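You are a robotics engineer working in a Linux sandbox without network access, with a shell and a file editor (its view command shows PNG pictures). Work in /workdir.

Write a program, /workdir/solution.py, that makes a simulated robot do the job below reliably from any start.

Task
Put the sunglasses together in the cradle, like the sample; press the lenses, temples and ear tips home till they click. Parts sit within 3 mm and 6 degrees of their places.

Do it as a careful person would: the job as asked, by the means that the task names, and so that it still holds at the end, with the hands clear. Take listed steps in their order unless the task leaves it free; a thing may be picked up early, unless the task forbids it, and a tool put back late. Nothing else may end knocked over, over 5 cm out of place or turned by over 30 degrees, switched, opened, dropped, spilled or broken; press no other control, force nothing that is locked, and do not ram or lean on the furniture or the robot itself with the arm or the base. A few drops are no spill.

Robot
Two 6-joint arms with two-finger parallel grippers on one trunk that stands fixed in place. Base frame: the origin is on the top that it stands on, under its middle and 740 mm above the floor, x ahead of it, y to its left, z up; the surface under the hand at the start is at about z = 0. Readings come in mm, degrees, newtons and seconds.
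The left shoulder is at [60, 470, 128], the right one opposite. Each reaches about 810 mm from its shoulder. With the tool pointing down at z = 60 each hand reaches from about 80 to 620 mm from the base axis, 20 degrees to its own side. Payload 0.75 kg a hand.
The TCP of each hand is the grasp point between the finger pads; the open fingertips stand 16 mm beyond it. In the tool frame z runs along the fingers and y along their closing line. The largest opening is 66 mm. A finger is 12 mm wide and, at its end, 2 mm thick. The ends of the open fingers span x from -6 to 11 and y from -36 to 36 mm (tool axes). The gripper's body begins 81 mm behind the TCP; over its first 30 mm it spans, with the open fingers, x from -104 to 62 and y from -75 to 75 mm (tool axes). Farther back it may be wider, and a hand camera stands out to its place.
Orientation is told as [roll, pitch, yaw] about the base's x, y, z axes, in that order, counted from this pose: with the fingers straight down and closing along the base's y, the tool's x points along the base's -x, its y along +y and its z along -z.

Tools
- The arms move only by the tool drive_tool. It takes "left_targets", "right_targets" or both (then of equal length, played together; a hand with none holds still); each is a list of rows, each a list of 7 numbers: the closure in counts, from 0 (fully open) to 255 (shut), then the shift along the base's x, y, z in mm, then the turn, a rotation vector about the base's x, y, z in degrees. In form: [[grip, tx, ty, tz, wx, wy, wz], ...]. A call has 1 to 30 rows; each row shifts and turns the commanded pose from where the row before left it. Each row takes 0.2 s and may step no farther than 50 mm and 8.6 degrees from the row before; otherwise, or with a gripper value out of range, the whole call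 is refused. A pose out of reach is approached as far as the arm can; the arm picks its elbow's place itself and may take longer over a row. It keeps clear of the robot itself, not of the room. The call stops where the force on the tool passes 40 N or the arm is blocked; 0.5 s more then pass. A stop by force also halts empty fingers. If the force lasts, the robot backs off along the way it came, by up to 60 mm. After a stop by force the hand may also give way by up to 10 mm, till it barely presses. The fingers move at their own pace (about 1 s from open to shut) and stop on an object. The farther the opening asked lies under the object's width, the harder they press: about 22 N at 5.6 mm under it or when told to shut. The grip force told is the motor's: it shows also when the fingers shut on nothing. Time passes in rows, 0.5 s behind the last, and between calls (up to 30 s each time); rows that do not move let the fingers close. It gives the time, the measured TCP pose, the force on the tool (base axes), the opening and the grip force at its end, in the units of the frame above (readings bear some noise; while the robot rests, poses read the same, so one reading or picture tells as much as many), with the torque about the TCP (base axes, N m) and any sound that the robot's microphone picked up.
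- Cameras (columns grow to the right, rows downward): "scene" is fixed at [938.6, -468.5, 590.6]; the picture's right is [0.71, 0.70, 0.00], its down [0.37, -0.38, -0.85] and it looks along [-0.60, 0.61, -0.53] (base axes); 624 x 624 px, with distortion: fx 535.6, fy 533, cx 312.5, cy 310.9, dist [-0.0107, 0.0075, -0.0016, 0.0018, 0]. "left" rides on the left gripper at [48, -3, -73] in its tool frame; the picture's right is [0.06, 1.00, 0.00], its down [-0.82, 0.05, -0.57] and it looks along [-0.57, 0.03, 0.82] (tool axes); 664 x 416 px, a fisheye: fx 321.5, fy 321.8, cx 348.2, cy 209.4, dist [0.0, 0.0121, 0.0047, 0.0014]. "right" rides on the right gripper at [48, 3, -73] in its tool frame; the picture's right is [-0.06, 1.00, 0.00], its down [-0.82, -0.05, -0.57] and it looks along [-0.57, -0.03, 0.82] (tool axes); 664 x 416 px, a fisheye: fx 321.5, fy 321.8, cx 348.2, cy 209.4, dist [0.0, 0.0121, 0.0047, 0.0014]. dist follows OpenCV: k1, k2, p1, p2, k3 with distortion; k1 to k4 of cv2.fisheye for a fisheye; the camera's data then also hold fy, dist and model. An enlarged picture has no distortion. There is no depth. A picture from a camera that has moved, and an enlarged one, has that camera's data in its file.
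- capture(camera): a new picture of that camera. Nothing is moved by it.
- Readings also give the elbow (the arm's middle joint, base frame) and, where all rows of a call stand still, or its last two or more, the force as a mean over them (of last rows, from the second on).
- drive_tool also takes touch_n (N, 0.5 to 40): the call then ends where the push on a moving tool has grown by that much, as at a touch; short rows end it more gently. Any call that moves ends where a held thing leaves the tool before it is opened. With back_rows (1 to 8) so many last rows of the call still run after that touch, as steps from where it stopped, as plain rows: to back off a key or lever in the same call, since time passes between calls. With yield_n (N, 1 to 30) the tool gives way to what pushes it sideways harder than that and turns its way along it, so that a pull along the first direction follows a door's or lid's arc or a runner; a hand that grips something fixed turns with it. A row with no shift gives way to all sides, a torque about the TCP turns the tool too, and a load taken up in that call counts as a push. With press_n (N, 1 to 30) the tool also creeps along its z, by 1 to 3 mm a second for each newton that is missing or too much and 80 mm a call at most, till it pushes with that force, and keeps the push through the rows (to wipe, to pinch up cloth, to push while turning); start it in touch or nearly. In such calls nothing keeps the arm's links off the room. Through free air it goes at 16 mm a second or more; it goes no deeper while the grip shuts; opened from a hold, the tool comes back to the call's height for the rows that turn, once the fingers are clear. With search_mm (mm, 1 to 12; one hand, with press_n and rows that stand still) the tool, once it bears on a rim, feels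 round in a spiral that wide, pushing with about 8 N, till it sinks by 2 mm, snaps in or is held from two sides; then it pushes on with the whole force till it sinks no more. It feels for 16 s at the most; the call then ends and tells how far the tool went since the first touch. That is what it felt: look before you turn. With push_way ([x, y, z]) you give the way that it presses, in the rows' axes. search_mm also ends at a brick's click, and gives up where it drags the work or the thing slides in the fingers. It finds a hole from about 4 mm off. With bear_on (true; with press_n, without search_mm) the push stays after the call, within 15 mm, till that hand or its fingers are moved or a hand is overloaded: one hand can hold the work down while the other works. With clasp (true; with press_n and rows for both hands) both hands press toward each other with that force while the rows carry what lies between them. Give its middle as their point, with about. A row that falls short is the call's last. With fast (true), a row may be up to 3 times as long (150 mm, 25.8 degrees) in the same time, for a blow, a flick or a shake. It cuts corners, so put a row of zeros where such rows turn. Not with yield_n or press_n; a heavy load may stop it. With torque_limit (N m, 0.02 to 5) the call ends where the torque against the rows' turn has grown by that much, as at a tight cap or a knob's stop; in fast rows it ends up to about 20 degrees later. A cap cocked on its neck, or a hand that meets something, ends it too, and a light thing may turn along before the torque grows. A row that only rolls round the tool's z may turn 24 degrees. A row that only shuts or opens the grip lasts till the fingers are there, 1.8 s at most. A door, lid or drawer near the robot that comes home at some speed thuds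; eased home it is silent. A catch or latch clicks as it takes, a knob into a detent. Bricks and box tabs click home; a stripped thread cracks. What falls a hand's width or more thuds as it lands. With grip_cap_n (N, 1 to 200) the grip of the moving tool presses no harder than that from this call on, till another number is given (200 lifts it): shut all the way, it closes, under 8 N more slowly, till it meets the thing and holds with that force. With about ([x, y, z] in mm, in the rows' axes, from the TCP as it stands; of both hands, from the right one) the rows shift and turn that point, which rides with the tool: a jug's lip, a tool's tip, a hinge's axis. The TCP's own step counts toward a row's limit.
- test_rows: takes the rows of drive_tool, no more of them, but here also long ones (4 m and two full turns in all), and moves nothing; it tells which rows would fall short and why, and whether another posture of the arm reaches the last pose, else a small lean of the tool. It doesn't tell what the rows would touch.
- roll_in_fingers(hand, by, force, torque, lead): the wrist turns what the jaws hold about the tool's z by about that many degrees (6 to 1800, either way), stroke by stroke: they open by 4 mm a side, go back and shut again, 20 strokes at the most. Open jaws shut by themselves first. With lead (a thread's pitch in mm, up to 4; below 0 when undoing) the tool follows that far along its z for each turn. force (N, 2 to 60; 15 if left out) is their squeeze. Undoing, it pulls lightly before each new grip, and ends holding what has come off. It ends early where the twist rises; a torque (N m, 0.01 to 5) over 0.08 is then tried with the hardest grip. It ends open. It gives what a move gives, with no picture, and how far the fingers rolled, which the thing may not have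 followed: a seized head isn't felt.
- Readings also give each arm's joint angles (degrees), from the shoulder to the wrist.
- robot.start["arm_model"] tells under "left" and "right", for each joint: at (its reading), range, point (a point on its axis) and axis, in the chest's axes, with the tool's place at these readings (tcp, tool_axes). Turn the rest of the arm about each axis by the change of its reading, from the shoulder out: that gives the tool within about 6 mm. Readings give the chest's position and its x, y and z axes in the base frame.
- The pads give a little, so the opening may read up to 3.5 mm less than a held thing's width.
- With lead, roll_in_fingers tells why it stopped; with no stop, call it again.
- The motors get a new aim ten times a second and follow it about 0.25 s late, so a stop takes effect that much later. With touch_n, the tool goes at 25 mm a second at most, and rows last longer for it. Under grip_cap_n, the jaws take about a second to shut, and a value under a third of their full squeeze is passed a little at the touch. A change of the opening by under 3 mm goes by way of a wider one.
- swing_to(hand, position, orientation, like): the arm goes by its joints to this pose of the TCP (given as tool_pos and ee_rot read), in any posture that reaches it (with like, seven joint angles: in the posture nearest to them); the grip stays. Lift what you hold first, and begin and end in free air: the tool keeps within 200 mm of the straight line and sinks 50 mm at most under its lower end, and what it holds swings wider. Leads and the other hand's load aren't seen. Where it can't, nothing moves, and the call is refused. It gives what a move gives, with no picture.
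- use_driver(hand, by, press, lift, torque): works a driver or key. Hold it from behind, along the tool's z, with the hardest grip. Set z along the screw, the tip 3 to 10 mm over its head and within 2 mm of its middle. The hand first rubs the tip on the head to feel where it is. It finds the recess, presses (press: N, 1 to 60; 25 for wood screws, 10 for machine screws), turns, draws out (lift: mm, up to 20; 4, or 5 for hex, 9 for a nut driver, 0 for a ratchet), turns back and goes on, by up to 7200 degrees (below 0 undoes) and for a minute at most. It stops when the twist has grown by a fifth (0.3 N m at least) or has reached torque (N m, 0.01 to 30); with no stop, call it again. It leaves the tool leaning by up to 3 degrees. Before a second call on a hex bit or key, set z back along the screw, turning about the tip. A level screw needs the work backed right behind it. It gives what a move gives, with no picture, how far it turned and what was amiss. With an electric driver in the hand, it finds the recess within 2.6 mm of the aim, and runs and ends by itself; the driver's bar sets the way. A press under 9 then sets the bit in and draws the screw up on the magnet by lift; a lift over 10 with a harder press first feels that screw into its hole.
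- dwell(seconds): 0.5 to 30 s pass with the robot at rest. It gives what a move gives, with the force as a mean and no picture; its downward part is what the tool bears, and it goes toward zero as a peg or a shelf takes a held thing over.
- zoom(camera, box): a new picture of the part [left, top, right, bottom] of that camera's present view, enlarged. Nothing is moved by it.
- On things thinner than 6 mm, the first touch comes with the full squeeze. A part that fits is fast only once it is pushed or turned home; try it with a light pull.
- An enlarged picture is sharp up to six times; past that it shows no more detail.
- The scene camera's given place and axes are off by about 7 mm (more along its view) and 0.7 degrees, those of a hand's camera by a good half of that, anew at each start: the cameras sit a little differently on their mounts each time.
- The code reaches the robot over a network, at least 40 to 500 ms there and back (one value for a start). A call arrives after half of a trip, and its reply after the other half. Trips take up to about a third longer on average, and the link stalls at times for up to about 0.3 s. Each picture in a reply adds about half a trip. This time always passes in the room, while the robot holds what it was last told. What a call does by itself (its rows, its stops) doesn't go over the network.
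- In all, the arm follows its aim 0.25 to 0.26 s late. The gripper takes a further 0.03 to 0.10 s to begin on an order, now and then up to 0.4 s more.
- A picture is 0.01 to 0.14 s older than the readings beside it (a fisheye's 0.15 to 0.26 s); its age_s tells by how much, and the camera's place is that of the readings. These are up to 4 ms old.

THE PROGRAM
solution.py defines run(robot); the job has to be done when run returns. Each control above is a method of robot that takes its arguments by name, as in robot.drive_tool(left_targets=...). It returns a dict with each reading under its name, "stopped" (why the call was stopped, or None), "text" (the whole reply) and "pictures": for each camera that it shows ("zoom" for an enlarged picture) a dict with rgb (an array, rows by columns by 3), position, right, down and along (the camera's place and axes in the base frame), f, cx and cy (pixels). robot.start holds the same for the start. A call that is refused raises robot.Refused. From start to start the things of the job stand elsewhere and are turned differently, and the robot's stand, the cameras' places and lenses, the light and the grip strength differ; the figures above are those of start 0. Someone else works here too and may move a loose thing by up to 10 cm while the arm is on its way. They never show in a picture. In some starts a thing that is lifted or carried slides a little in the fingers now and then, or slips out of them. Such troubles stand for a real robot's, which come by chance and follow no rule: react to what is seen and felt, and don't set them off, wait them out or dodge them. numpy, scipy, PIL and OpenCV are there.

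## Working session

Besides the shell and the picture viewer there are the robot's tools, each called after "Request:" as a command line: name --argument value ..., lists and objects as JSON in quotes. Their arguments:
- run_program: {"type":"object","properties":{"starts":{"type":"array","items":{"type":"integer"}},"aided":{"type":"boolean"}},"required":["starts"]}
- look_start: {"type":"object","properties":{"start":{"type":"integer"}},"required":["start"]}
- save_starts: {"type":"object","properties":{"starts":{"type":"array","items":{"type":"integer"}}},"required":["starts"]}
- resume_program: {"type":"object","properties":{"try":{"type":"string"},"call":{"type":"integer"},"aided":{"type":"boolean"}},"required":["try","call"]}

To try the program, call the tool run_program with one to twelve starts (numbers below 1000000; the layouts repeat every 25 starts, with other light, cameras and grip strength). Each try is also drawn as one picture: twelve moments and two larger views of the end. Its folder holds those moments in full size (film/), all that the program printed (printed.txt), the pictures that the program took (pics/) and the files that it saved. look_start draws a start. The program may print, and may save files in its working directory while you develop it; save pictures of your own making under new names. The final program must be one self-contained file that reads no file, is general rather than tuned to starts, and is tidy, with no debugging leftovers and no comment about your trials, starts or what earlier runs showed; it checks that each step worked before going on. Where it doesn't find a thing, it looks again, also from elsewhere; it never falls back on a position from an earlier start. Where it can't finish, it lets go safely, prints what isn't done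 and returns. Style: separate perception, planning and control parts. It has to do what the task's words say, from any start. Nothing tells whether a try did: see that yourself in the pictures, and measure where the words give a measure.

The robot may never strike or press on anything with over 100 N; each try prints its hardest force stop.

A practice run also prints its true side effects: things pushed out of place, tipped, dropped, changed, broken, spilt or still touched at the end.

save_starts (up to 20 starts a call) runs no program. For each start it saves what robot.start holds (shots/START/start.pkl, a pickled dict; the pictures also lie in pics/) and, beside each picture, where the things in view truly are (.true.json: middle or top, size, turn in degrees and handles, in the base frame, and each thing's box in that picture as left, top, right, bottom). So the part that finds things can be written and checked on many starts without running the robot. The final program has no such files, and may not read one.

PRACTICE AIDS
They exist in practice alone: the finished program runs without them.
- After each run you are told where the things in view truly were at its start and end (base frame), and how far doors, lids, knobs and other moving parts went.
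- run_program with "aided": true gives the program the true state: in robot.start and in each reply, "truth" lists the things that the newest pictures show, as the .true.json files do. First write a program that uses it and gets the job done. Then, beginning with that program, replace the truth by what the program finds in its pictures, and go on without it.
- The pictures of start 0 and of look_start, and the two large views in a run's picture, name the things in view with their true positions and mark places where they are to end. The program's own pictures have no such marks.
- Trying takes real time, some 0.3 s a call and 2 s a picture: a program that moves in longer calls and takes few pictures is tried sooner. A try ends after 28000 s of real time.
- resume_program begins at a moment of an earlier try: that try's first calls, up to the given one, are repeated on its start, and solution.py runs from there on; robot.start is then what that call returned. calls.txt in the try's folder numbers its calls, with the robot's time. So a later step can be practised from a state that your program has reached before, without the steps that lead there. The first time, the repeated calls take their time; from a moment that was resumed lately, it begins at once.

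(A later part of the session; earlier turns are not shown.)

Request:
run_program --starts '[259,260,261,262,263,264,265,266,267,268,269,270]'

```text
start 259: the program ran to its end; ended at 392 s after 346 calls; force stops 0; side effects: none; picture: runs/048_start259/film.png
truly, at the start (base frame, mm): frame cradle middle [238.0, 32.0, 11.0], turned 97.0 degrees; sunglasses frame middle [6.0, 205.0, 13.0], turned 90.0 degrees; left tinted lens middle [86.0, 263.0, 19.0], turned -91.0 degrees; right tinted lens middle [88.0, 351.0, 19.0], turned -91.0 degrees; left temple middle [132.0, -248.0, 62.0], turned -103.0 degrees; right temple middle [114.0, -325.0, 62.0], turned -103.0 degrees; ear tip middle [43.0, -226.0, 41.0], turned -103.0 degrees; ear tip middle [24.0, -304.0, 41.0], turned -103.0 degrees; mounted sample middle [401.0, -38.0, 90.0], turned -72.0 degrees; job tray middle [80.0, -276.0, 14.0], turned -103.0 degrees; job tray middle [132.0, 306.0, 8.0], turned -91.0 degrees
truly, at the end (base frame, mm): frame cradle middle [238.0, 32.0, 11.0], turned 97.0 degrees; sunglasses frame middle [239.0, 32.0, 21.0], turned 98.0 degrees; left tinted lens middle [244.0, -3.0, 19.0], turned 98.0 degrees; right tinted lens middle [234.0, 66.0, 19.0], turned 98.0 degrees; left temple middle [238.0, -37.0, 71.0], turned 98.0 degrees; right temple middle [219.0, 97.0, 71.0], turned 98.0 degrees; ear tip middle [245.0, -34.0, 135.0], turned 97.0 degrees; ear tip middle [227.0, 96.0, 134.0], turned 99.0 degrees; job tray middle [132.0, 306.0, 8.0], turned -91.0 degrees; job tray middle [79.0, -272.0, 14.0], turned -104.0 degrees; face cloth middle [258.0, -758.0, 19.0], its own corners [[304.0, -859.0, 3.0], [311.0, -722.0, 6.0], [221.0, -630.0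, 3.0], [182.0, -810.0, 4.0]], 32% lying open; lens towel middle [439.0, -753.0, 14.0], its own corners [[399.0, -726.0, 4.0], [375.0, -671.0, 22.0], [562.0, -745.0, 1.0], [469.0, -865.0, 4.0]], 37% lying open

start 260: the program ran to its end; ended at 561 s after 479 calls; force stops 0; side effects: none; picture: runs/048_start260/film.png
truly, at the start (base frame, mm): frame cradle middle [377.0, 142.0, 11.0], turned -177.0 degrees; sunglasses frame middle [230.0, -300.0, 18.0], turned -39.0 degrees; left tinted lens middle [354.0, -194.0, 19.0], turned 98.0 degrees; right tinted lens middle [366.0, -282.0, 19.0], turned 98.0 degrees; left temple middle [262.0, 294.0, 62.0], turned 91.0 degrees; right temple middle [261.0, 373.0, 62.0], turned 91.0 degrees; ear tip middle [354.0, 294.0, 41.0], turned 91.0 degrees; ear tip middle [354.0, 374.0, 41.0], turned 91.0 degrees; mounted sample middle [112.0, 154.0, 90.0], turned 93.0 degrees; job tray middle [307.0, 334.0, 14.0], turned 91.0 degrees; job tray middle [316.0, -244.0, 8.0], turned 98.0 degrees
truly, at the end (base frame, mm): frame cradle middle [377.0, 142.0, 11.0], turned -177.0 degrees; sunglasses frame middle [378.0, 141.0, 21.0], turned -178.0 degrees; left tinted lens middle [413.0, 143.0, 19.0], turned -177.0 degrees; right tinted lens middle [343.0, 140.0, 19.0], turned -179.0 degrees; left temple middle [446.0, 134.0, 71.0], turned -178.0 degrees; right temple middle [311.0, 129.0, 71.0], turned -178.0 degrees; ear tip middle [443.0, 141.0, 134.0], turned -178.0 degrees; ear tip middle [312.0, 136.0, 135.0], turned -178.0 degrees; job tray middle [306.0, 334.0, 14.0], turned 91.0 degrees; job tray middle [316.0, -244.0, 8.0], turned 98.0 degrees; mounted sample middle [112.0, 154.0, 90.0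], turned 93.0 degrees
frame: the frame is not seen where it was
left temple: it does not click

start 261: the program ran to its end; ended at 466 s after 373 calls; force stops 0; side effects: none; picture: runs/048_start261/film.png
truly, at the start (base frame, mm): frame cradle middle [454.0, -22.0, 11.0], turned 146.0 degrees; sunglasses frame middle [363.0, -313.0, 19.0], turned -73.0 degrees; left tinted lens middle [432.0, -337.0, 19.0], turned 104.0 degrees; right tinted lens middle [452.0, -423.0, 19.0], turned 104.0 degrees; left temple middle [352.0, 194.0, 62.0], turned 73.0 degrees; right temple middle [375.0, 269.0, 62.0], turned 73.0 degrees; ear tip middle [440.0, 167.0, 41.0], turned 73.0 degrees; ear tip middle [463.0, 244.0, 41.0], turned 73.0 degrees; job tray middle [406.0, 219.0, 14.0], turned 73.0 degrees; mounted sample middle [158.0, 61.0, 90.0], turned 124.0 degrees; job tray middle [399.0, -391.0, 8.0], turned 104.0 degrees
truly, at the end (base frame, mm): frame cradle middle [454.0, -22.0, 11.0], turned 146.0 degrees; sunglasses frame middle [454.0, -21.0, 21.0], turned 145.0 degrees; left tinted lens middle [483.0, -41.0, 19.0], turned 146.0 degrees; right tinted lens middle [425.0, -1.0, 19.0], turned 146.0 degrees; left temple middle [504.0, -68.0, 71.0], turned 146.0 degrees; right temple middle [392.0, 9.0, 71.0], turned 146.0 degrees; ear tip middle [506.0, -61.0, 135.0], turned 145.0 degrees; ear tip middle [398.0, 13.0, 134.0], turned 146.0 degrees; job tray middle [399.0, -391.0, 8.0], turned 104.0 degrees; job tray middle [407.0, 218.0, 14.0], turned 74.0 degrees; face cloth middle [242.0, 708.0, 19.0], its own corners [[196.0, 809.0, 3.0], [189.0, 672.0, 6.0], [279.0, 580.0, 3.0], [319.0, 760.0, 4.0]], 32% lying open

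start 262: the program ran to its end; ended at 417 s after 346 calls; force stops 0; side effects: none; picture: runs/048_start262/film.png
truly, at the start (base frame, mm): frame cradle middle [339.0, 7.0, 11.0], turned -168.0 degrees; sunglasses frame middle [135.0, -324.0, 12.0], turned -35.0 degrees; left tinted lens middle [325.0, -269.0, 19.0], turned 113.0 degrees; right tinted lens middle [360.0, -351.0, 19.0], turned 113.0 degrees; left temple middle [245.0, 214.0, 62.0], turned 77.0 degrees; right temple middle [262.0, 290.0, 62.0], turned 77.0 degrees; ear tip middle [334.0, 192.0, 41.0], turned 77.0 degrees; ear tip middle [352.0, 270.0, 41.0], turned 77.0 degrees; job tray middle [297.0, 242.0, 14.0], turned 77.0 degrees; job tray middle [301.0, -328.0, 8.0], turned 113.0 degrees; mounted sample middle [-4.0, -173.0, 90.0], turned 91.0 degrees
truly, at the end (base frame, mm): frame cradle middle [339.0, 7.0, 11.0], turned -168.0 degrees; sunglasses frame middle [340.0, 7.0, 21.0], turned -167.0 degrees; left tinted lens middle [373.0, 15.0, 19.0], turned -167.0 degrees; right tinted lens middle [306.0, -1.0, 19.0], turned -166.0 degrees; left temple middle [408.0, 12.0, 71.0], turned -167.0 degrees; right temple middle [276.0, -18.0, 71.0], turned -166.0 degrees; ear tip middle [404.0, 19.0, 134.0], turned -167.0 degrees; ear tip middle [277.0, -11.0, 134.0], turned -167.0 degrees; job tray middle [301.0, -328.0, 8.0], turned 113.0 degrees; job tray middle [298.0, 241.0, 14.0], turned 77.0 degrees

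start 263: the program ran to its end; ended at 572 s after 467 calls; force stops 0; side effects: none; picture: runs/048_start263/film.png
truly, at the start (base frame, mm): frame cradle middle [438.0, -104.0, 11.0], turned 19.0 degrees; sunglasses frame middle [242.0, -322.0, 7.0], turned 63.0 degrees; left tinted lens middle [435.0, -282.0, 19.0], turned 83.0 degrees; right tinted lens middle [424.0, -370.0, 19.0], turned 83.0 degrees; left temple middle [373.0, 244.0, 62.0], turned 92.0 degrees; right temple middle [370.0, 323.0, 62.0], turned 92.0 degrees; ear tip middle [465.0, 247.0, 41.0], turned 92.0 degrees; ear tip middle [462.0, 327.0, 41.0], turned 92.0 degrees; mounted sample middle [149.0, 100.0, 90.0], turned 84.0 degrees; job tray middle [416.0, 285.0, 14.0], turned 92.0 degrees; job tray middle [385.0, -320.0, 8.0], turned 83.0 degrees
truly, at the end (base frame, mm): frame cradle middle [438.0, -104.0, 11.0], turned 19.0 degrees; sunglasses frame middle [439.0, -104.0, 21.0], turned 21.0 degrees; left tinted lens middle [406.0, -116.0, 19.0], turned 21.0 degrees; right tinted lens middle [471.0, -91.0, 19.0], turned 22.0 degrees; left temple middle [372.0, -119.0, 71.0], turned 20.0 degrees; right temple middle [498.0, -69.0, 71.0], turned 20.0 degrees; ear tip middle [376.0, -125.0, 134.0], turned 20.0 degrees; ear tip middle [499.0, -77.0, 134.0], turned 21.0 degrees; job tray middle [385.0, -320.0, 8.0], turned 83.0 degrees; job tray middle [417.0, 287.0, 14.0], turned 92.0 degrees

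start 264: the program ran to its end; ended at 482 s after 373 calls; force stops 0; side effects: none; picture: runs/048_start264/film.png
truly, at the start (base frame, mm): frame cradle middle [301.0, -90.0, 11.0], turned 29.0 degrees; sunglasses frame middle [326.0, -455.0, 16.0], turned 95.0 degrees; left tinted lens middle [372.0, -307.0, 19.0], turned 95.0 degrees; right tinted lens middle [379.0, -396.0, 19.0], turned 95.0 degrees; left temple middle [328.0, 155.0, 62.0], turned 111.0 degrees; right temple middle [299.0, 228.0, 62.0], turned 111.0 degrees; ear tip middle [414.0, 188.0, 41.0], turned 111.0 degrees; ear tip middle [385.0, 263.0, 41.0], turned 111.0 degrees; job tray middle [355.0, 208.0, 14.0], turned 111.0 degrees; job tray middle [331.0, -355.0, 8.0], turned 95.0 degrees; mounted sample middle [79.0, -184.0, 90.0], turned 110.0 degrees
truly, at the end (base frame, mm): frame cradle middle [301.0, -90.0, 11.0], turned 29.0 degrees; sunglasses frame middle [301.0, -89.0, 21.0], turned 30.0 degrees; left tinted lens middle [271.0, -106.0, 19.0], turned 30.0 degrees; right tinted lens middle [331.0, -72.0, 19.0], turned 29.0 degrees; left temple middle [237.0, -114.0, 71.0], turned 30.0 degrees; right temple middle [355.0, -47.0, 71.0], turned 29.0 degrees; ear tip middle [243.0, -119.0, 134.0], turned 30.0 degrees; ear tip middle [357.0, -54.0, 134.0], turned 29.0 degrees; job tray middle [331.0, -355.0, 8.0], turned 95.0 degrees; job tray middle [358.0, 206.0, 14.0], turned 111.0 degrees; face cloth middle [192.0, 708.0, 19.0], its own corners [[146.0, 809.0, 3.0], [139.0, 672.0, 6.0], [229.0, 580.0, 3.0], [269.0, 760.0, 4.0]], 32% lying open; mounted sample middle [79.0, -184.0, 90.0], turned 110.0 degrees
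frame: stopped in row 10 (right hand): the held thing left the tool; the commanded pose is now the measured one

start 265: the program ran to its end; ended at 470 s after 338 calls; force stops 0; side effects: none; picture: runs/048_start265/film.png
truly, at the start (base frame, mm): frame cradle middle [289.0, -26.0, 11.0], turned -13.0 degrees; sunglasses frame middle [304.0, -230.0, 19.0], turned -124.0 degrees; left tinted lens middle [383.0, -272.0, 19.0], turned 55.0 degrees; right tinted lens middle [333.0, -345.0, 19.0], turned 55.0 degrees; left temple middle [315.0, 276.0, 62.0], turned 53.0 degrees; right temple middle [362.0, 339.0, 62.0], turned 53.0 degrees; ear tip middle [389.0, 220.0, 41.0], turned 53.0 degrees; ear tip middle [437.0, 284.0, 41.0], turned 53.0 degrees; job tray middle [375.0, 280.0, 14.0], turned 53.0 degrees; job tray middle [321.0, -283.0, 8.0], turned 55.0 degrees; mounted sample middle [112.0, 37.0, 90.0], turned 88.0 degrees
truly, at the end (base frame, mm): frame cradle middle [289.0, -26.0, 11.0], turned -13.0 degrees; sunglasses frame middle [289.0, -25.0, 21.0], turned -12.0 degrees; left tinted lens middle [255.0, -18.0, 19.0], turned -13.0 degrees; right tinted lens middle [323.0, -32.0, 19.0], turned -12.0 degrees; left temple middle [225.0, -2.0, 71.0], turned -13.0 degrees; right temple middle [357.0, -29.0, 71.0], turned -10.0 degrees; ear tip middle [225.0, -10.0, 135.0], turned -13.0 degrees; ear tip middle [354.0, -36.0, 134.0], turned -11.0 degrees; job tray middle [374.0, 280.0, 14.0], turned 53.0 degrees; job tray middle [321.0, -283.0, 8.0], turned 55.0 degrees; face cloth middle [242.0, 758.0, 19.0], its own corners [[196.0, 859.0, 3.0], [189.0, 722.0, 6.0], [279.0, 630.0, 3.0], [319.0, 810.0, 4.0]], 32%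 lying open

start 266: the program ran to its end; ended at 404 s after 362 calls; force stops 0; side effects: none; picture: runs/048_start266/film.png
truly, at the start (base frame, mm): frame cradle middle [424.0, 19.0, 11.0], turned -2.0 degrees; sunglasses frame middle [293.0, -440.0, 19.0], turned -137.0 degrees; left tinted lens middle [409.0, -316.0, 19.0], turned 86.0 degrees; right tinted lens middle [404.0, -404.0, 19.0], turned 86.0 degrees; left temple middle [284.0, 198.0, 62.0], turned 99.0 degrees; right temple middle [271.0, 275.0, 62.0], turned 99.0 degrees; ear tip middle [375.0, 212.0, 41.0], turned 99.0 degrees; ear tip middle [362.0, 291.0, 41.0], turned 99.0 degrees; job tray middle [322.0, 244.0, 14.0], turned 99.0 degrees; mounted sample middle [115.0, -198.0, 90.0], turned 127.0 degrees; job tray middle [362.0, -358.0, 8.0], turned 86.0 degrees
truly, at the end (base frame, mm): frame cradle middle [424.0, 19.0, 11.0], turned -2.0 degrees; sunglasses frame middle [425.0, 20.0, 21.0], turned -1.0 degrees; left tinted lens middle [390.0, 21.0, 19.0], turned -1.0 degrees; right tinted lens middle [459.0, 19.0, 19.0], turned -2.0 degrees; left temple middle [357.0, 32.0, 71.0], turned -4.0 degrees; right temple middle [492.0, 28.0, 71.0], turned -2.0 degrees; ear tip middle [359.0, 24.0, 134.0], turned -2.0 degrees; ear tip middle [490.0, 21.0, 135.0], turned -1.0 degrees; job tray middle [362.0, -358.0, 8.0], turned 86.0 degrees; job tray middle [325.0, 242.0, 14.0], turned 99.0 degrees; mounted sample middle [115.0, -198.0, 90.0], turned 127.0 degrees; face cloth middle [192.0, 708.0, 19.0], its own corners [[146.0, 809.0, 3.0], [139.0, 672.0, 6.0], [229.0, 580.0, 3.0], [269.0, 760.0, 4.0]], 32% lying open
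frame: it has slid in the fingers

start 267: the program ran to its end; ended at 430 s after 342 calls; force stops 0; side effects: none; picture: runs/048_start267/film.png
truly, at the start (base frame, mm): frame cradle middle [168.0, -24.0, 11.0], turned 77.0 degrees; sunglasses frame middle [187.0, 255.0, 16.0], turned -7.0 degrees; left tinted lens middle [74.0, 212.0, 19.0], turned -85.0 degrees; right tinted lens middle [66.0, 300.0, 19.0], turned -85.0 degrees; left temple middle [119.0, -262.0, 62.0], turned -91.0 degrees; right temple middle [118.0, -340.0, 62.0], turned -91.0 degrees; ear tip middle [27.0, -260.0, 41.0], turned -91.0 degrees; ear tip middle [26.0, -340.0, 41.0], turned -91.0 degrees; job tray middle [74.0, -300.0, 14.0], turned -91.0 degrees; mounted sample middle [394.0, -99.0, 90.0], turned -71.0 degrees; job tray middle [114.0, 260.0, 8.0], turned -85.0 degrees
truly, at the end (base frame, mm): frame cradle middle [168.0, -24.0, 11.0], turned 77.0 degrees; sunglasses frame middle [167.0, -24.0, 21.0], turned 78.0 degrees; left tinted lens middle [160.0, -58.0, 19.0], turned 78.0 degrees; right tinted lens middle [175.0, 10.0, 19.0], turned 79.0 degrees; left temple middle [143.0, -88.0, 71.0], turned 78.0 degrees; right temple middle [172.0, 44.0, 71.0], turned 78.0 degrees; ear tip middle [151.0, -88.0, 134.0], turned 77.0 degrees; ear tip middle [179.0, 41.0, 134.0], turned 78.0 degrees; job tray middle [114.0, 260.0, 8.0], turned -85.0 degrees; job tray middle [73.0, -296.0, 14.0], turned -91.0 degrees; mounted sample middle [394.0, -99.0, 90.0], turned -71.0 degrees; face cloth middle [258.0, -758.0, 19.0], its own corners [[304.0, -859.0, 3.0], [311.0, -722.0, 6.0], [221.0, -630.0, 3.0], [182.0, -810.0, 4.0]], 32% lying open; lens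 towel middle [439.0, -753.0, 14.0], its own corners [[399.0, -726.0, 4.0], [375.0, -671.0, 22.0], [562.0, -745.0, 1.0], [469.0, -865.0, 4.0]], 37% lying open

start 268: the program ran to its end; ended at 446 s after 312 calls; force stops 0; side effects: none; picture: runs/048_start268/film.png
truly, at the start (base frame, mm): frame cradle middle [175.0, 41.0, 11.0], turned -35.0 degrees; sunglasses frame middle [174.0, -124.0, 13.0], turned 160.0 degrees; left tinted lens middle [132.0, -190.0, 19.0], turned 66.0 degrees; right tinted lens middle [97.0, -271.0, 19.0], turned 66.0 degrees; left temple middle [100.0, 229.0, 62.0], turned 97.0 degrees; right temple middle [90.0, 307.0, 62.0], turned 97.0 degrees; ear tip middle [191.0, 240.0, 41.0], turned 97.0 degrees; ear tip middle [181.0, 319.0, 41.0], turned 97.0 degrees; job tray middle [139.0, 274.0, 14.0], turned 97.0 degrees
truly, at the end (base frame, mm): frame cradle middle [175.0, 41.0, 11.0], turned -35.0 degrees; sunglasses frame middle [175.0, 41.0, 21.0], turned -35.0 degrees; left tinted lens middle [147.0, 60.0, 19.0], turned -35.0 degrees; right tinted lens middle [204.0, 21.0, 19.0], turned -35.0 degrees; left temple middle [125.0, 88.0, 71.0], turned -35.0 degrees; right temple middle [237.0, 10.0, 71.0], turned -34.0 degrees; ear tip middle [123.0, 80.0, 135.0], turned -35.0 degrees; ear tip middle [231.0, 6.0, 134.0], turned -34.0 degrees; job tray middle [139.0, 273.0, 14.0], turned 97.0 degrees; job tray middle [73.0, -213.0, 8.0], turned 66.0 degrees

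start 269: the program ran to its end; ended at 406 s after 317 calls; force stops 0; side effects: none; picture: runs/048_start269/film.png
truly, at the start (base frame, mm): frame cradle middle [277.0, -45.0, 11.0], turned -163.0 degrees; sunglasses frame middle [443.0, -30.0, 7.0], turned 112.0 degrees; left tinted lens middle [305.0, -211.0, 19.0], turned 96.0 degrees; right tinted lens middle [315.0, -299.0, 19.0], turned 96.0 degrees; left temple middle [346.0, 231.0, 62.0], turned 83.0 degrees; right temple middle [355.0, 309.0, 62.0], turned 83.0 degrees; ear tip middle [438.0, 220.0, 41.0], turned 83.0 degrees; ear tip middle [447.0, 299.0, 41.0], turned 83.0 degrees; job tray middle [395.0, 265.0, 14.0], turned 83.0 degrees; job tray middle [266.0, -260.0, 8.0], turned 96.0 degrees; mounted sample middle [117.0, 160.0, 90.0], turned 116.0 degrees
truly, at the end (base frame, mm): frame cradle middle [277.0, -45.0, 11.0], turned -163.0 degrees; sunglasses frame middle [276.0, -44.0, 21.0], turned -163.0 degrees; left tinted lens middle [309.0, -34.0, 19.0], turned -162.0 degrees; right tinted lens middle [243.0, -55.0, 19.0], turned -162.0 degrees; left temple middle [344.0, -34.0, 71.0], turned -162.0 degrees; right temple middle [214.0, -74.0, 71.0], turned -162.0 degrees; ear tip middle [339.0, -28.0, 134.0], turned -162.0 degrees; ear tip middle [214.0, -67.0, 134.0], turned -162.0 degrees; job tray middle [394.0, 266.0, 14.0], turned 83.0 degrees; job tray middle [266.0, -260.0, 8.0], turned 96.0 degrees; mounted sample middle [117.0, 160.0, 90.0], turned 116.0 degrees

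start 270: the program ran to its end; ended at 413 s after 329 calls; force stops 0; side effects: none; picture: runs/048_start270/film.png
truly, at the start (base frame, mm): frame cradle middle [167.0, -23.0, 11.0], turned 146.0 degrees; sunglasses frame middle [236.0, -331.0, 12.0], turned 112.0 degrees; left tinted lens middle [109.0, -219.0, 19.0], turned 108.0 degrees; right tinted lens middle [137.0, -303.0, 19.0], turned 108.0 degrees; left temple middle [55.0, 223.0, 62.0], turned 87.0 degrees; right temple middle [60.0, 301.0, 62.0], turned 87.0 degrees; ear tip middle [147.0, 217.0, 41.0], turned 87.0 degrees; ear tip middle [152.0, 297.0, 41.0], turned 87.0 degrees; job tray middle [102.0, 260.0, 14.0], turned 87.0 degrees; job tray middle [81.0, -275.0, 8.0], turned 108.0 degrees
truly, at the end (base frame, mm): frame cradle middle [167.0, -23.0, 11.0], turned 146.0 degrees; sunglasses frame middle [168.0, -23.0, 21.0], turned 147.0 degrees; left tinted lens middle [197.0, -42.0, 19.0], turned 146.0 degrees; right tinted lens middle [139.0, -4.0, 19.0], turned 146.0 degrees; left temple middle [219.0, -69.0, 71.0], turned 147.0 degrees; right temple middle [106.0, 6.0, 71.0], turned 145.0 degrees; ear tip middle [221.0, -61.0, 134.0], turned 147.0 degrees; ear tip middle [111.0, 10.0, 135.0], turned 146.0 degrees; job tray middle [104.0, 255.0, 14.0], turned 85.0 degrees; job tray middle [81.0, -275.0, 8.0], turned 108.0 degrees
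```

```bash
cd /workdir && cat > dev/r048.txt <<'E'
259|238 32 97|239 32 98|244 -3 98|234 66 98|238 -37 98|219 97 98|245 -34 97|227 96 99
260|377 142 -177|378 141 -178|413 143 -177|343 140 -179|446 134 -178|311 129 -178|443 141 -178|312 136 -178
261|454 -22 146|454 -21 145|483 -41 146|425 -1 146|504 -68 146|392 9 146|506 -61 145|398 13 146
262|339 7 -168|340 7 -167|373 15 -167|306 -1 -166|408 12 -167|276 -18 -166|404 19 -167|277 -11 -167
263|438 -104 19|439 -104 21|406 -116 21|471 -91 22|372 -119 20|498 -69 20|376 -125 20|499 -77 21
264|301 -90 29|301 -89 30|271 -106 30|331 -72 29|237 -114 30|355 -47 29|243 -119 30|357 -54 29
265|289 -26 -13|289 -25 -12|255 -18 -13|323 -32 -12|225 -2 -13|357 -29 -10|225 -10 -13|354 -36 -11
266|424 19 -2|425 20 -1|390 21 -1|459 19 -2|357 32 -4|492 28 -2|359 24 -2|490 21 -1
267|168 -24 77|167 -24 78|160 -58 78|175 10 79|143 -88 78|172 44 78|151 -88 77|179 41 78
268|175 41 -35|175 41 -35|147 60 -35|204 21 -35|125 88 -35|237 10 -34|123 80 -35|231 6 -34
269|277 -45 -163|276 -44 -163|309 -34 -162|243 -55 -162|344 -34 -162|214 -74 -162|339 -28 -162|214 -67 -162
270|167 -23 146|168 -23 147|197 -42 146|139 -4 146|219 -69 147|106 6 145|221 -61 147|111 10 146
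E
cat dev/r040.txt dev/r041.txt dev/r043.txt dev/r046.txt dev/r048.txt > /tmp/all.txt && python dev/tol.py /tmp/all.txt | grep -E "^(259|26[0-9]|270) from"
for s in $(seq 259 270); do echo "== $s: $(tr '\n' ';' < runs/048_start$s/printed.txt)"; done; head -5 runs/048_start260/calls.txt; grep -ci click runs/048_start2*/calls.txt; md5sum solution.py
```

```text
259 from cradle: mm [1.  1.8 0.5 2.  1.2 2.  0.7] deg 2.0  from frame max 0.8
260 from cradle: mm [1.4 1.6 0.7 1.6 1.4 1.5 0.5] deg 2.0  from frame max 0.9
261 from cradle: mm [1.  0.5 1.6 0.6 1.6 0.7 0.8] deg 1.0  from frame max 1.3
262 from cradle: mm [1.  0.8 1.2 1.1 1.5 1.3 2.1] deg 2.0  from frame max 0.8
263 from cradle: mm [1.  1.1 1.7 3.  3.4 2.6 2.9] deg 3.0  from frame max 1.3
264 from cradle: mm [1.  0.9 1.2 0.2 1.2 0.8 1.6] deg 1.0  from frame max 0.9
265 from cradle: mm [1.  0.3 1.8 1.2 2.3 1.8 1.9] deg 3.0  from frame max 1.6
266 from cradle: mm [1.4 1.1 1.3 0.5 1.1 0.5 1.4] deg 2.0  from frame max 1.4
267 from cradle: mm [1.  0.3 0.8 0.4 1.3 1.  1. ] deg 2.0  from frame max 1.3
268 from cradle: mm [0.  1.  0.6 0.4 0.8 1.  0.6] deg 1.0  from frame max 1.0
269 from cradle: mm [1.4 1.5 0.8 1.2 1.3 1.7 1.2] deg 1.0  from frame max 1.0
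270 from cradle: mm [1.  1.3 0.9 1.6 1.  1.7 1.2] deg 1.0  from frame max 0.8
== 259: 
== 260: frame: the frame is not seen where it was;left temple: it does not click;
== 261: 
== 262: 
== 263: 
== 264: frame: stopped in row 10 (right hand): the held thing left the tool; the commanded pose is now the measured one;
== 265: 
== 266: frame: it has slid in the fingers;
== 267: 
== 268: 
== 269: 
== 270: 
1 1.1 s dwell
2 1.2 s capture
3 2.6 s dwell
4 2.7 s zoom
5 4.2 s swing_to
runs/048_start259/calls.txt:0
runs/048_start260/calls.txt:0
runs/048_start261/calls.txt:0
runs/048_start262/calls.txt:0
runs/048_start263/calls.txt:0
runs/048_start264/calls.txt:0
runs/048_start265/calls.txt:0
runs/048_start266/calls.txt:0
runs/048_start267/calls.txt:0
runs/048_start268/calls.txt:0
runs/048_start269/calls.txt:0
runs/048_start270/calls.txt:0
3b4e0bcb96b38a3e1d62348a6cf2571e  solution.py
```

View /workdir/runs/048_start260/film.png

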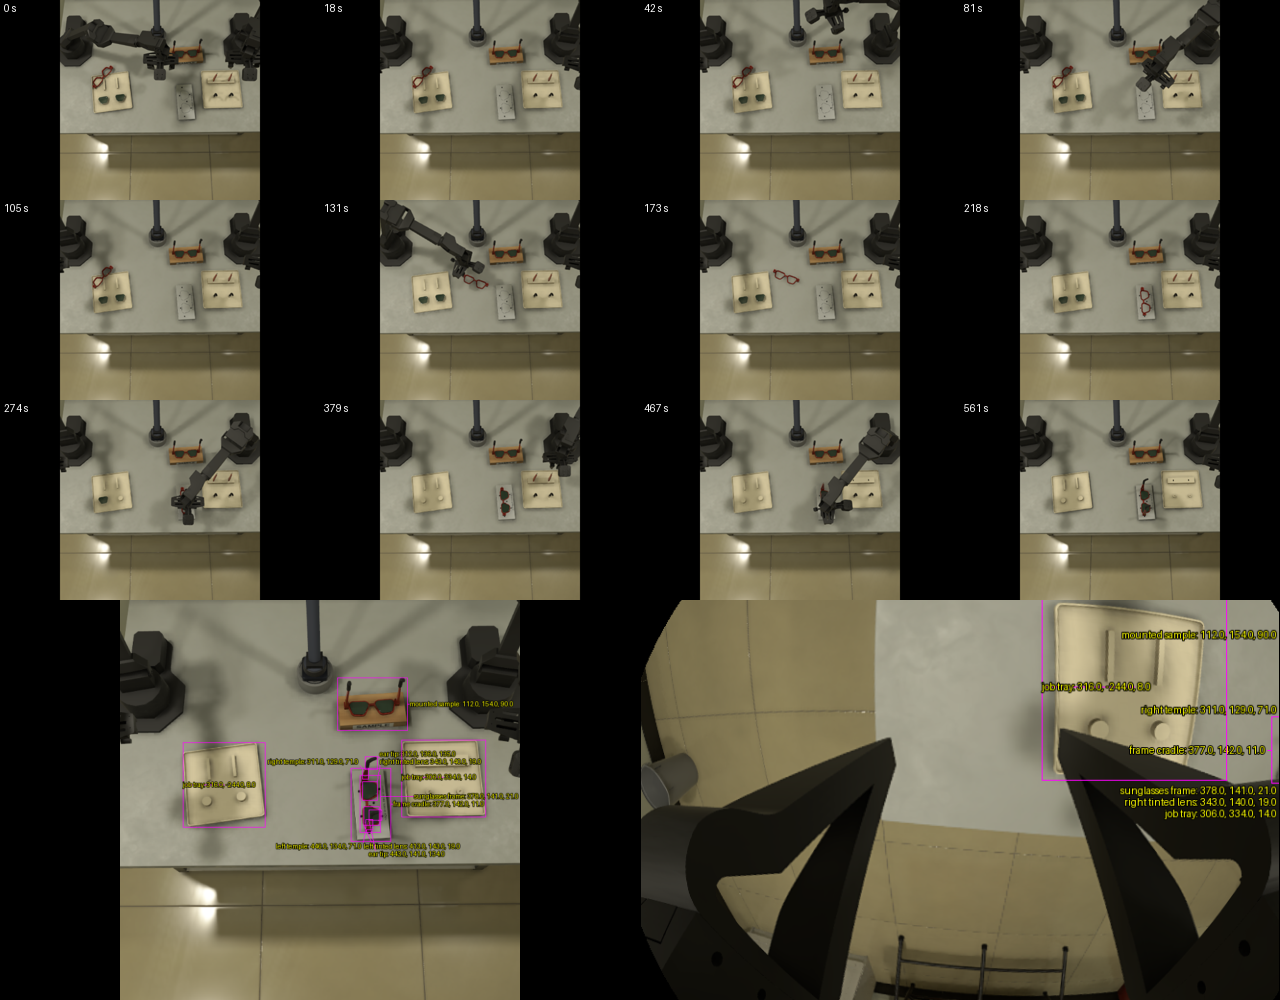

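View /workdir/runs/048_start264/film.png

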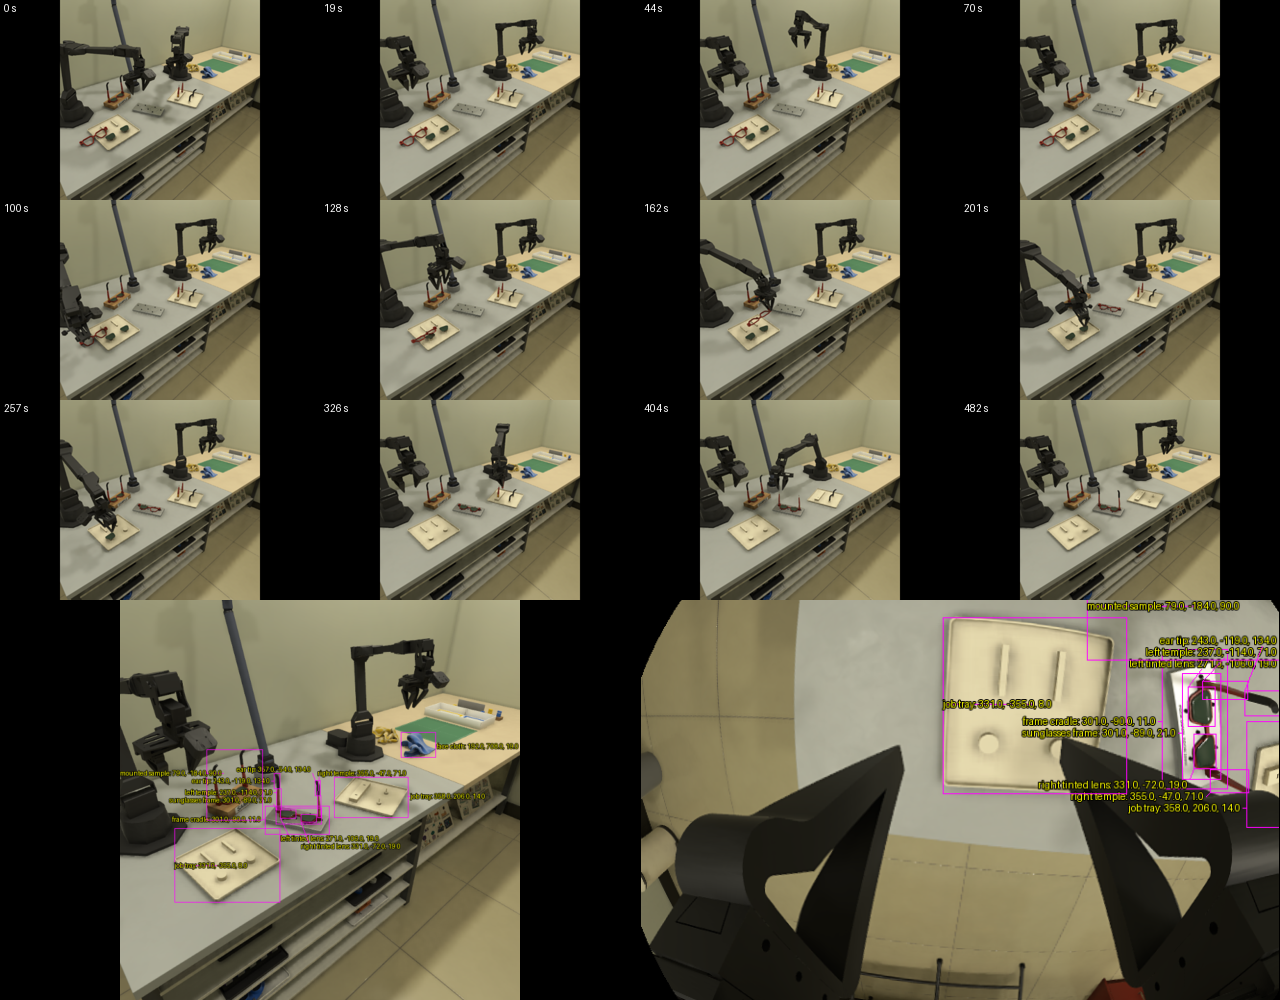

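```bash
cd /workdir && grep -n -i "click" solution.py; echo; sed -n '/    def centre_frame/,/^    def [a-z_]*(self.*:$/p' solution.py | head -70; echo ...; tail -130 solution.py
```

```text
947:        self.clicks = self.pops = 0
958:            self.clicks += sounds.count("snap") + sounds.count("click")
967:        """How many parts have clicked home and not popped out again."""
968:        return self.clicks - self.pops
1798:        elif not self.all_clicked():
1799:            print("All parts are in their seats, but one was not heard to click home.")
1827:        """Press mounted parts anew till all have clicked and none sits twisted."""
1830:            if twisted or not self.all_clicked():
1842:            placed = self.clicked() or self.on_pin(transfer)
1856:    def clicked(self):
1857:        """Whether something has clicked home in the present attempt."""
1860:    def all_clicked(self, *more):
1861:        """Whether the mounted parts, and some more, have been heard to click. The frame has no click."""
2151:                if miss[2] < engaged or strayed or self.clicked():
2154:            if miss[2] < engaged and norm(miss[:2]) < play or self.clicked() or world.pops > self.pops_before:
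2170:            if norm(way) < 1 or self.clicked():
2201:        """Push harder and harder till all has clicked. Tells whether the part has clicked, or at least gone all the way."""
2206:            if astray and not self.clicked():
2208:            if astray or self.all_clicked(name) and (miss[2] < 1.3 or force > 4) or miss[2] < 0.7 and force > 7:
2210:        return self.clicked() or miss[2] < 0.7
2223:                raise Trouble("it does not click")
2225:            self.release(arm, transfer, spread(0.3 if self.all_clicked(name) else (0.3, 0.3, 3), 0.7))
2238:        clicked = self.press(arm, transfer.name, spot, corner)
2242:        if not clicked:
2243:            raise Trouble("it does not click")

    def centre_frame(self, arm, transfer):
        """Draw the frame to the middle of its play between the pegs, by a temple that is still loose in its socket."""
        world, goal, nose = self.world, transfer.goal, self.world.belief.poses[transfer.name][:3, 3]
        for _ in range(3):
            way = difference(world.pose("cradle") @ goal.pose, world.pose(transfer.name))[:3] * (1, 1, 0)
            if norm(way) < 1 or self.clicked():
                break
            arm.nudge(way * min(0.8, 1.5 / norm(way)), nose, may_touch=True)
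            x, y, _ = carry(inverse(world.locate(goal)) @ arm.tool, nose)
            world.belief.derive("frame", world.belief["frame"] @ flat_pose(x, y / 2, 0, y / 2 / goal.pose[0, 3]))

    def unsettle(self):
...
            raise Changed("it has slid in the fingers")

    def see_goal(self, arm, transfer, see):
        if transfer.goal.parent == "cradle":
            see(arm.side, "cradle", margin=5)
        elif transfer.goal.parent in PARTS:
            see(arm.side, transfer.goal.parent, self.world.locate(transfer.goal)[None, :3, 3], 45)
        elif transfer.goal.parent == "temple tray" and not self.eyes.look(arm.side, "temple tray").found:
            for name in self.world.family("temple tray")[1:]:
                see(arm.side, name)

    def lower(self, arm, transfer, offset):
        """Bring a held part over its place and lower it into it. Where it lands on the rim, lift it again."""
        world, goal = self.world, transfer.goal
        arm.travel(arm.posture(self.above(transfer, goal.depth + 35)))
        self.see_load(arm, transfer)
        if goal.parent == "frame" and PARTS[transfer.name].kind == "temple":
            self.eyes.look(arm.side, "cradle")
        self.see_goal(arm, transfer, self.see)
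        arm.glide(self.above(transfer, goal.depth + 9))
        self.see_goal(arm, transfer, self.eyes.track)
        engaged, play = max(goal.depth - 3, 2.5), 4.0
        if goal.parent == "frame" and PARTS[transfer.name].kind == "lens":
            # A lens goes into its rim only till the fingertips rest on that.
            tips = carry(inverse(world.belief.poses[transfer.name]), FINGERTIP + np.outer((-1, 1), X) * FINGERTIP_HALF_WIDTH)
            engaged, play = max(engaged, goal.depth + 0.8 - tips[:, 2].min()), 1.1
        nose, spot = world.belief.poses[transfer.name][:3, 3], carry(world.locate(goal), (*offset, 0))
        for _ in range(3):
            arm.settle(spot + Z * (goal.depth + 2.5), nose, (0.6, 0.6, 1.6))
            for deeper in (0, 1.5, 3, 5):
                arm.nudge(spot + Z * (min(engaged, goal.depth - 1) - 1.5 - deeper) - carry(arm.tool, nose), nose, may_touch=True)
                miss = carry(arm.tool, nose) - spot
                strayed = norm(miss[:2]) > 1 and deeper == 0 and miss[2] > goal.depth - 2
                if miss[2] < engaged or strayed or self.clicked():
                    break
            # A temple that has popped out would come along with an ear tip that is lifted from it.
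            if miss[2] < engaged and norm(miss[:2]) < play or self.clicked() or world.pops > self.pops_before:
                return True
            for rise in (3, 4, 6):
                if carry(arm.tool, nose)[2] < spot[2] + goal.depth + 1:
                    arm.nudge(Z * (spot[2] + goal.depth + rise - carry(arm.tool, nose)[2]), nose, may_touch=True)
            if not strayed:
                break
        self.unsettle()
        arm.glide(self.above(transfer, goal.depth + 35))
        return False

    def centre_frame(self, arm, transfer):
        """Draw the frame to the middle of its play between the pegs, by a temple that is still loose in its socket."""
        world, goal, nose = self.world, transfer.goal, self.world.belief.poses[transfer.name][:3, 3]
        for _ in range(3):
            way = difference(world.pose("cradle") @ goal.pose, world.pose(transfer.name))[:3] * (1, 1, 0)
            if norm(way) < 1 or self.clicked():
                break
            arm.nudge(way * min(0.8, 1.5 / norm(way)), nose, may_touch=True)
            x, y, _ = carry(inverse(world.locate(goal)) @ arm.tool, nose)
            world.belief.derive("frame", world.belief["frame"] @ flat_pose(x, y / 2, 0, y / 2 / goal.pose[0, 3]))

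    def unsettle(self):
        """The cradle and the frame in it may have been pushed a little."""
        self.world.belief.loosen("cradle", spread((0.3, 0.3, 0), (0, 0, 0.15)))
        if self.world.parents["frame"] == "cradle":
            self.world.belief.loosen("frame", spread((0.6, 0.6, 0.05), (0.1, 0.05, 0.5)))

    def release(self, arm, transfer, doubt):
        arm.open_to(self.widest(arm, transfer, arm.joints), relaxing=True)
        self.world.put(transfer.name, transfer.goal.parent, transfer.goal.pose, doubt)
        self.unsettle()

    # Pressing parts home.

    def press_home(self, arm, transfer):
        lens = PARTS[transfer.name].kind == "lens"
        (self.press_lens if lens else self.press_gripped)(arm, transfer)
        with contextlib.suppress(Trouble):
            arm.glide(backed(arm.tool, transfer.grip.retreat))
            if PARTS[transfer.name].kind == "ear tip":
                # An ear tip may roll between the fingers, and so turn on its pin.
                self.world.belief.loosen(transfer.name, spread(0, (0, 0, 8)))
                self.eyes.look("scene", transfer.name)
            self.see(arm.side, "frame" if lens else transfer.name)

    def press(self, arm, name, spot, point):
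        """Push harder and harder till all has clicked. Tells whether the part has clicked, or at least gone all the way."""
        for force in (2, 4, 7, 10, 14):
            arm.push(spot, point, force)
            miss = carry(arm.tool, point) - spot
            astray = miss[2] < -2.5 or norm(miss[:2]) > 5
            if astray and not self.clicked():
                raise Trouble("the push misses its seat")
            if astray or self.all_clicked(name) and (miss[2] < 1.3 or force > 4) or miss[2] < 0.7 and force > 7:
                break
        return self.clicked() or miss[2] < 0.7

    def press_gripped(self, arm, transfer):
        """Press a part in the fingers and let go while pressing. If it pops out then, grip and press it anew."""
        world, name, spot = self.world, transfer.name, self.world.locate(transfer.goal)[:3, 3]
        for _ in range(3):
            nose = carry(inverse(arm.tool), world.pose(name)[:3, 3])
            arm.open_to(0)
            twist = difference(world.locate(transfer.goal), world.pose(name))[5].clip(-20 * DEG, 20 * DEG)
            if abs(twist) > self.MOST_TWIST / 2 and PARTS[name].kind == "ear tip":
                arm.push(spot, nose, 4)
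                arm.push(spot, nose, 4, twist)
            if not self.press(arm, name, spot, nose) and PARTS[name].kind == "temple" and world.load(arm.side):
                raise Trouble("it does not click")
            pops = world.pops
            self.release(arm, transfer, spread(0.3 if self.all_clicked(name) else (0.3, 0.3, 3), 0.7))
            if world.pops == pops:
                return
            with contextlib.suppress(Trouble):
                arm.settle(spot, nose, (0.8, 0.8, 3))

    def press_lens(self, arm, transfer):
        """Press a lens that lies in its rim with the tips of the shut fingers."""
        spot = carry(self.world.pose(transfer.name), Z * LENS_THICKNESS)
        corner = FINGERTIP - X * FINGERTIP_HALF_WIDTH * np.tanh(20 * arm.tool[2, 0])
        arm.glide(shifted(arm.tool, Z * 16))
        arm.open_to(0)
        arm.settle(spot + Z * 5, corner, (2, 2, 2))
        clicked = self.press(arm, transfer.name, spot, corner)
        arm.relax()
        arm.glide(shifted(arm.tool, Z * 12))
        arm.open_to(FULL_OPENING - 10)
        if not clicked:
            raise Trouble("it does not click")


def run(robot):
    Job(robot).run()
```

View /workdir/runs/048_start263/film.png

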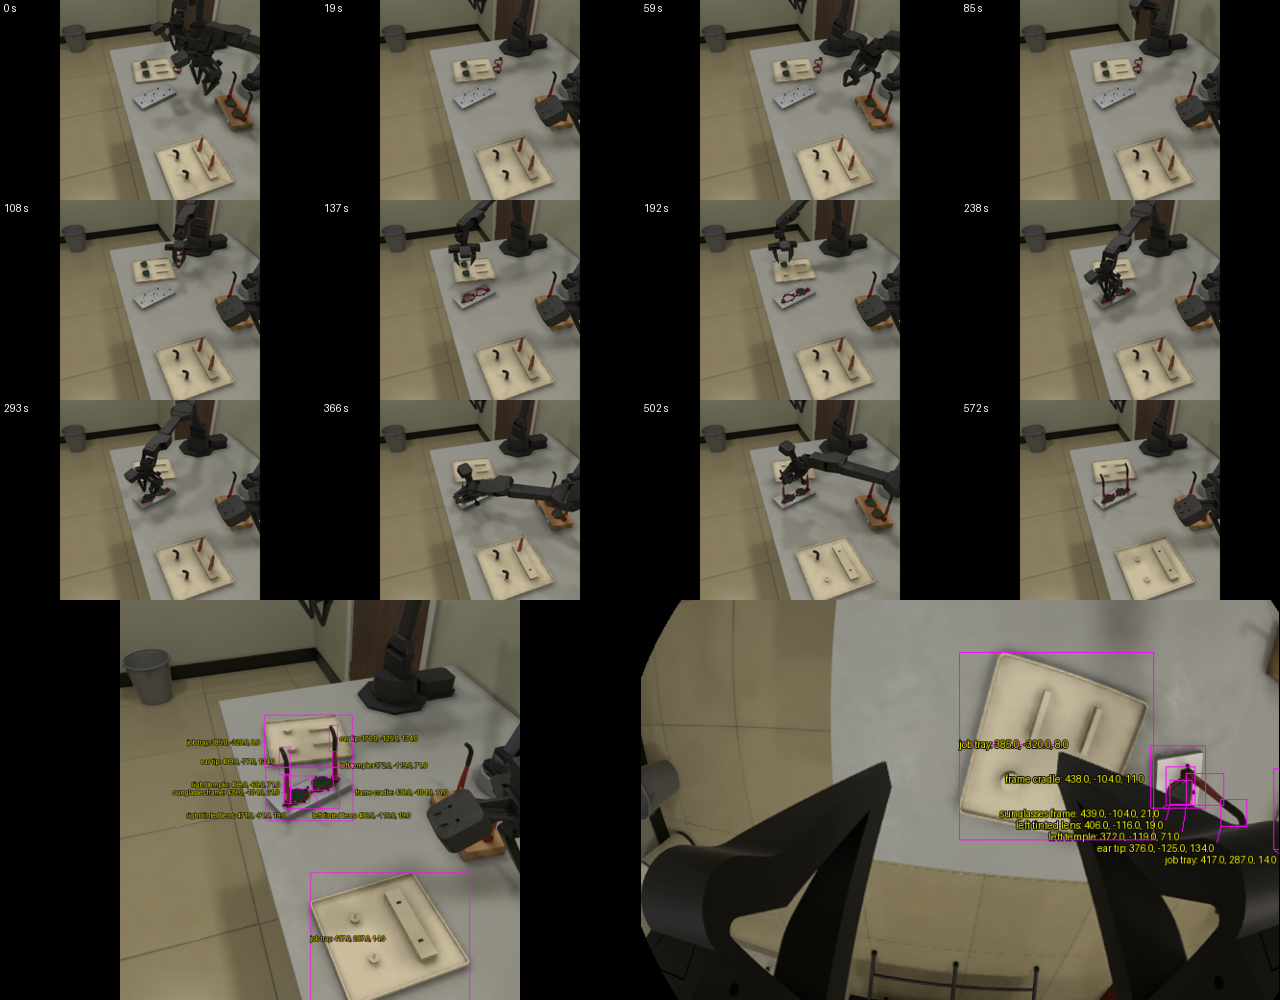

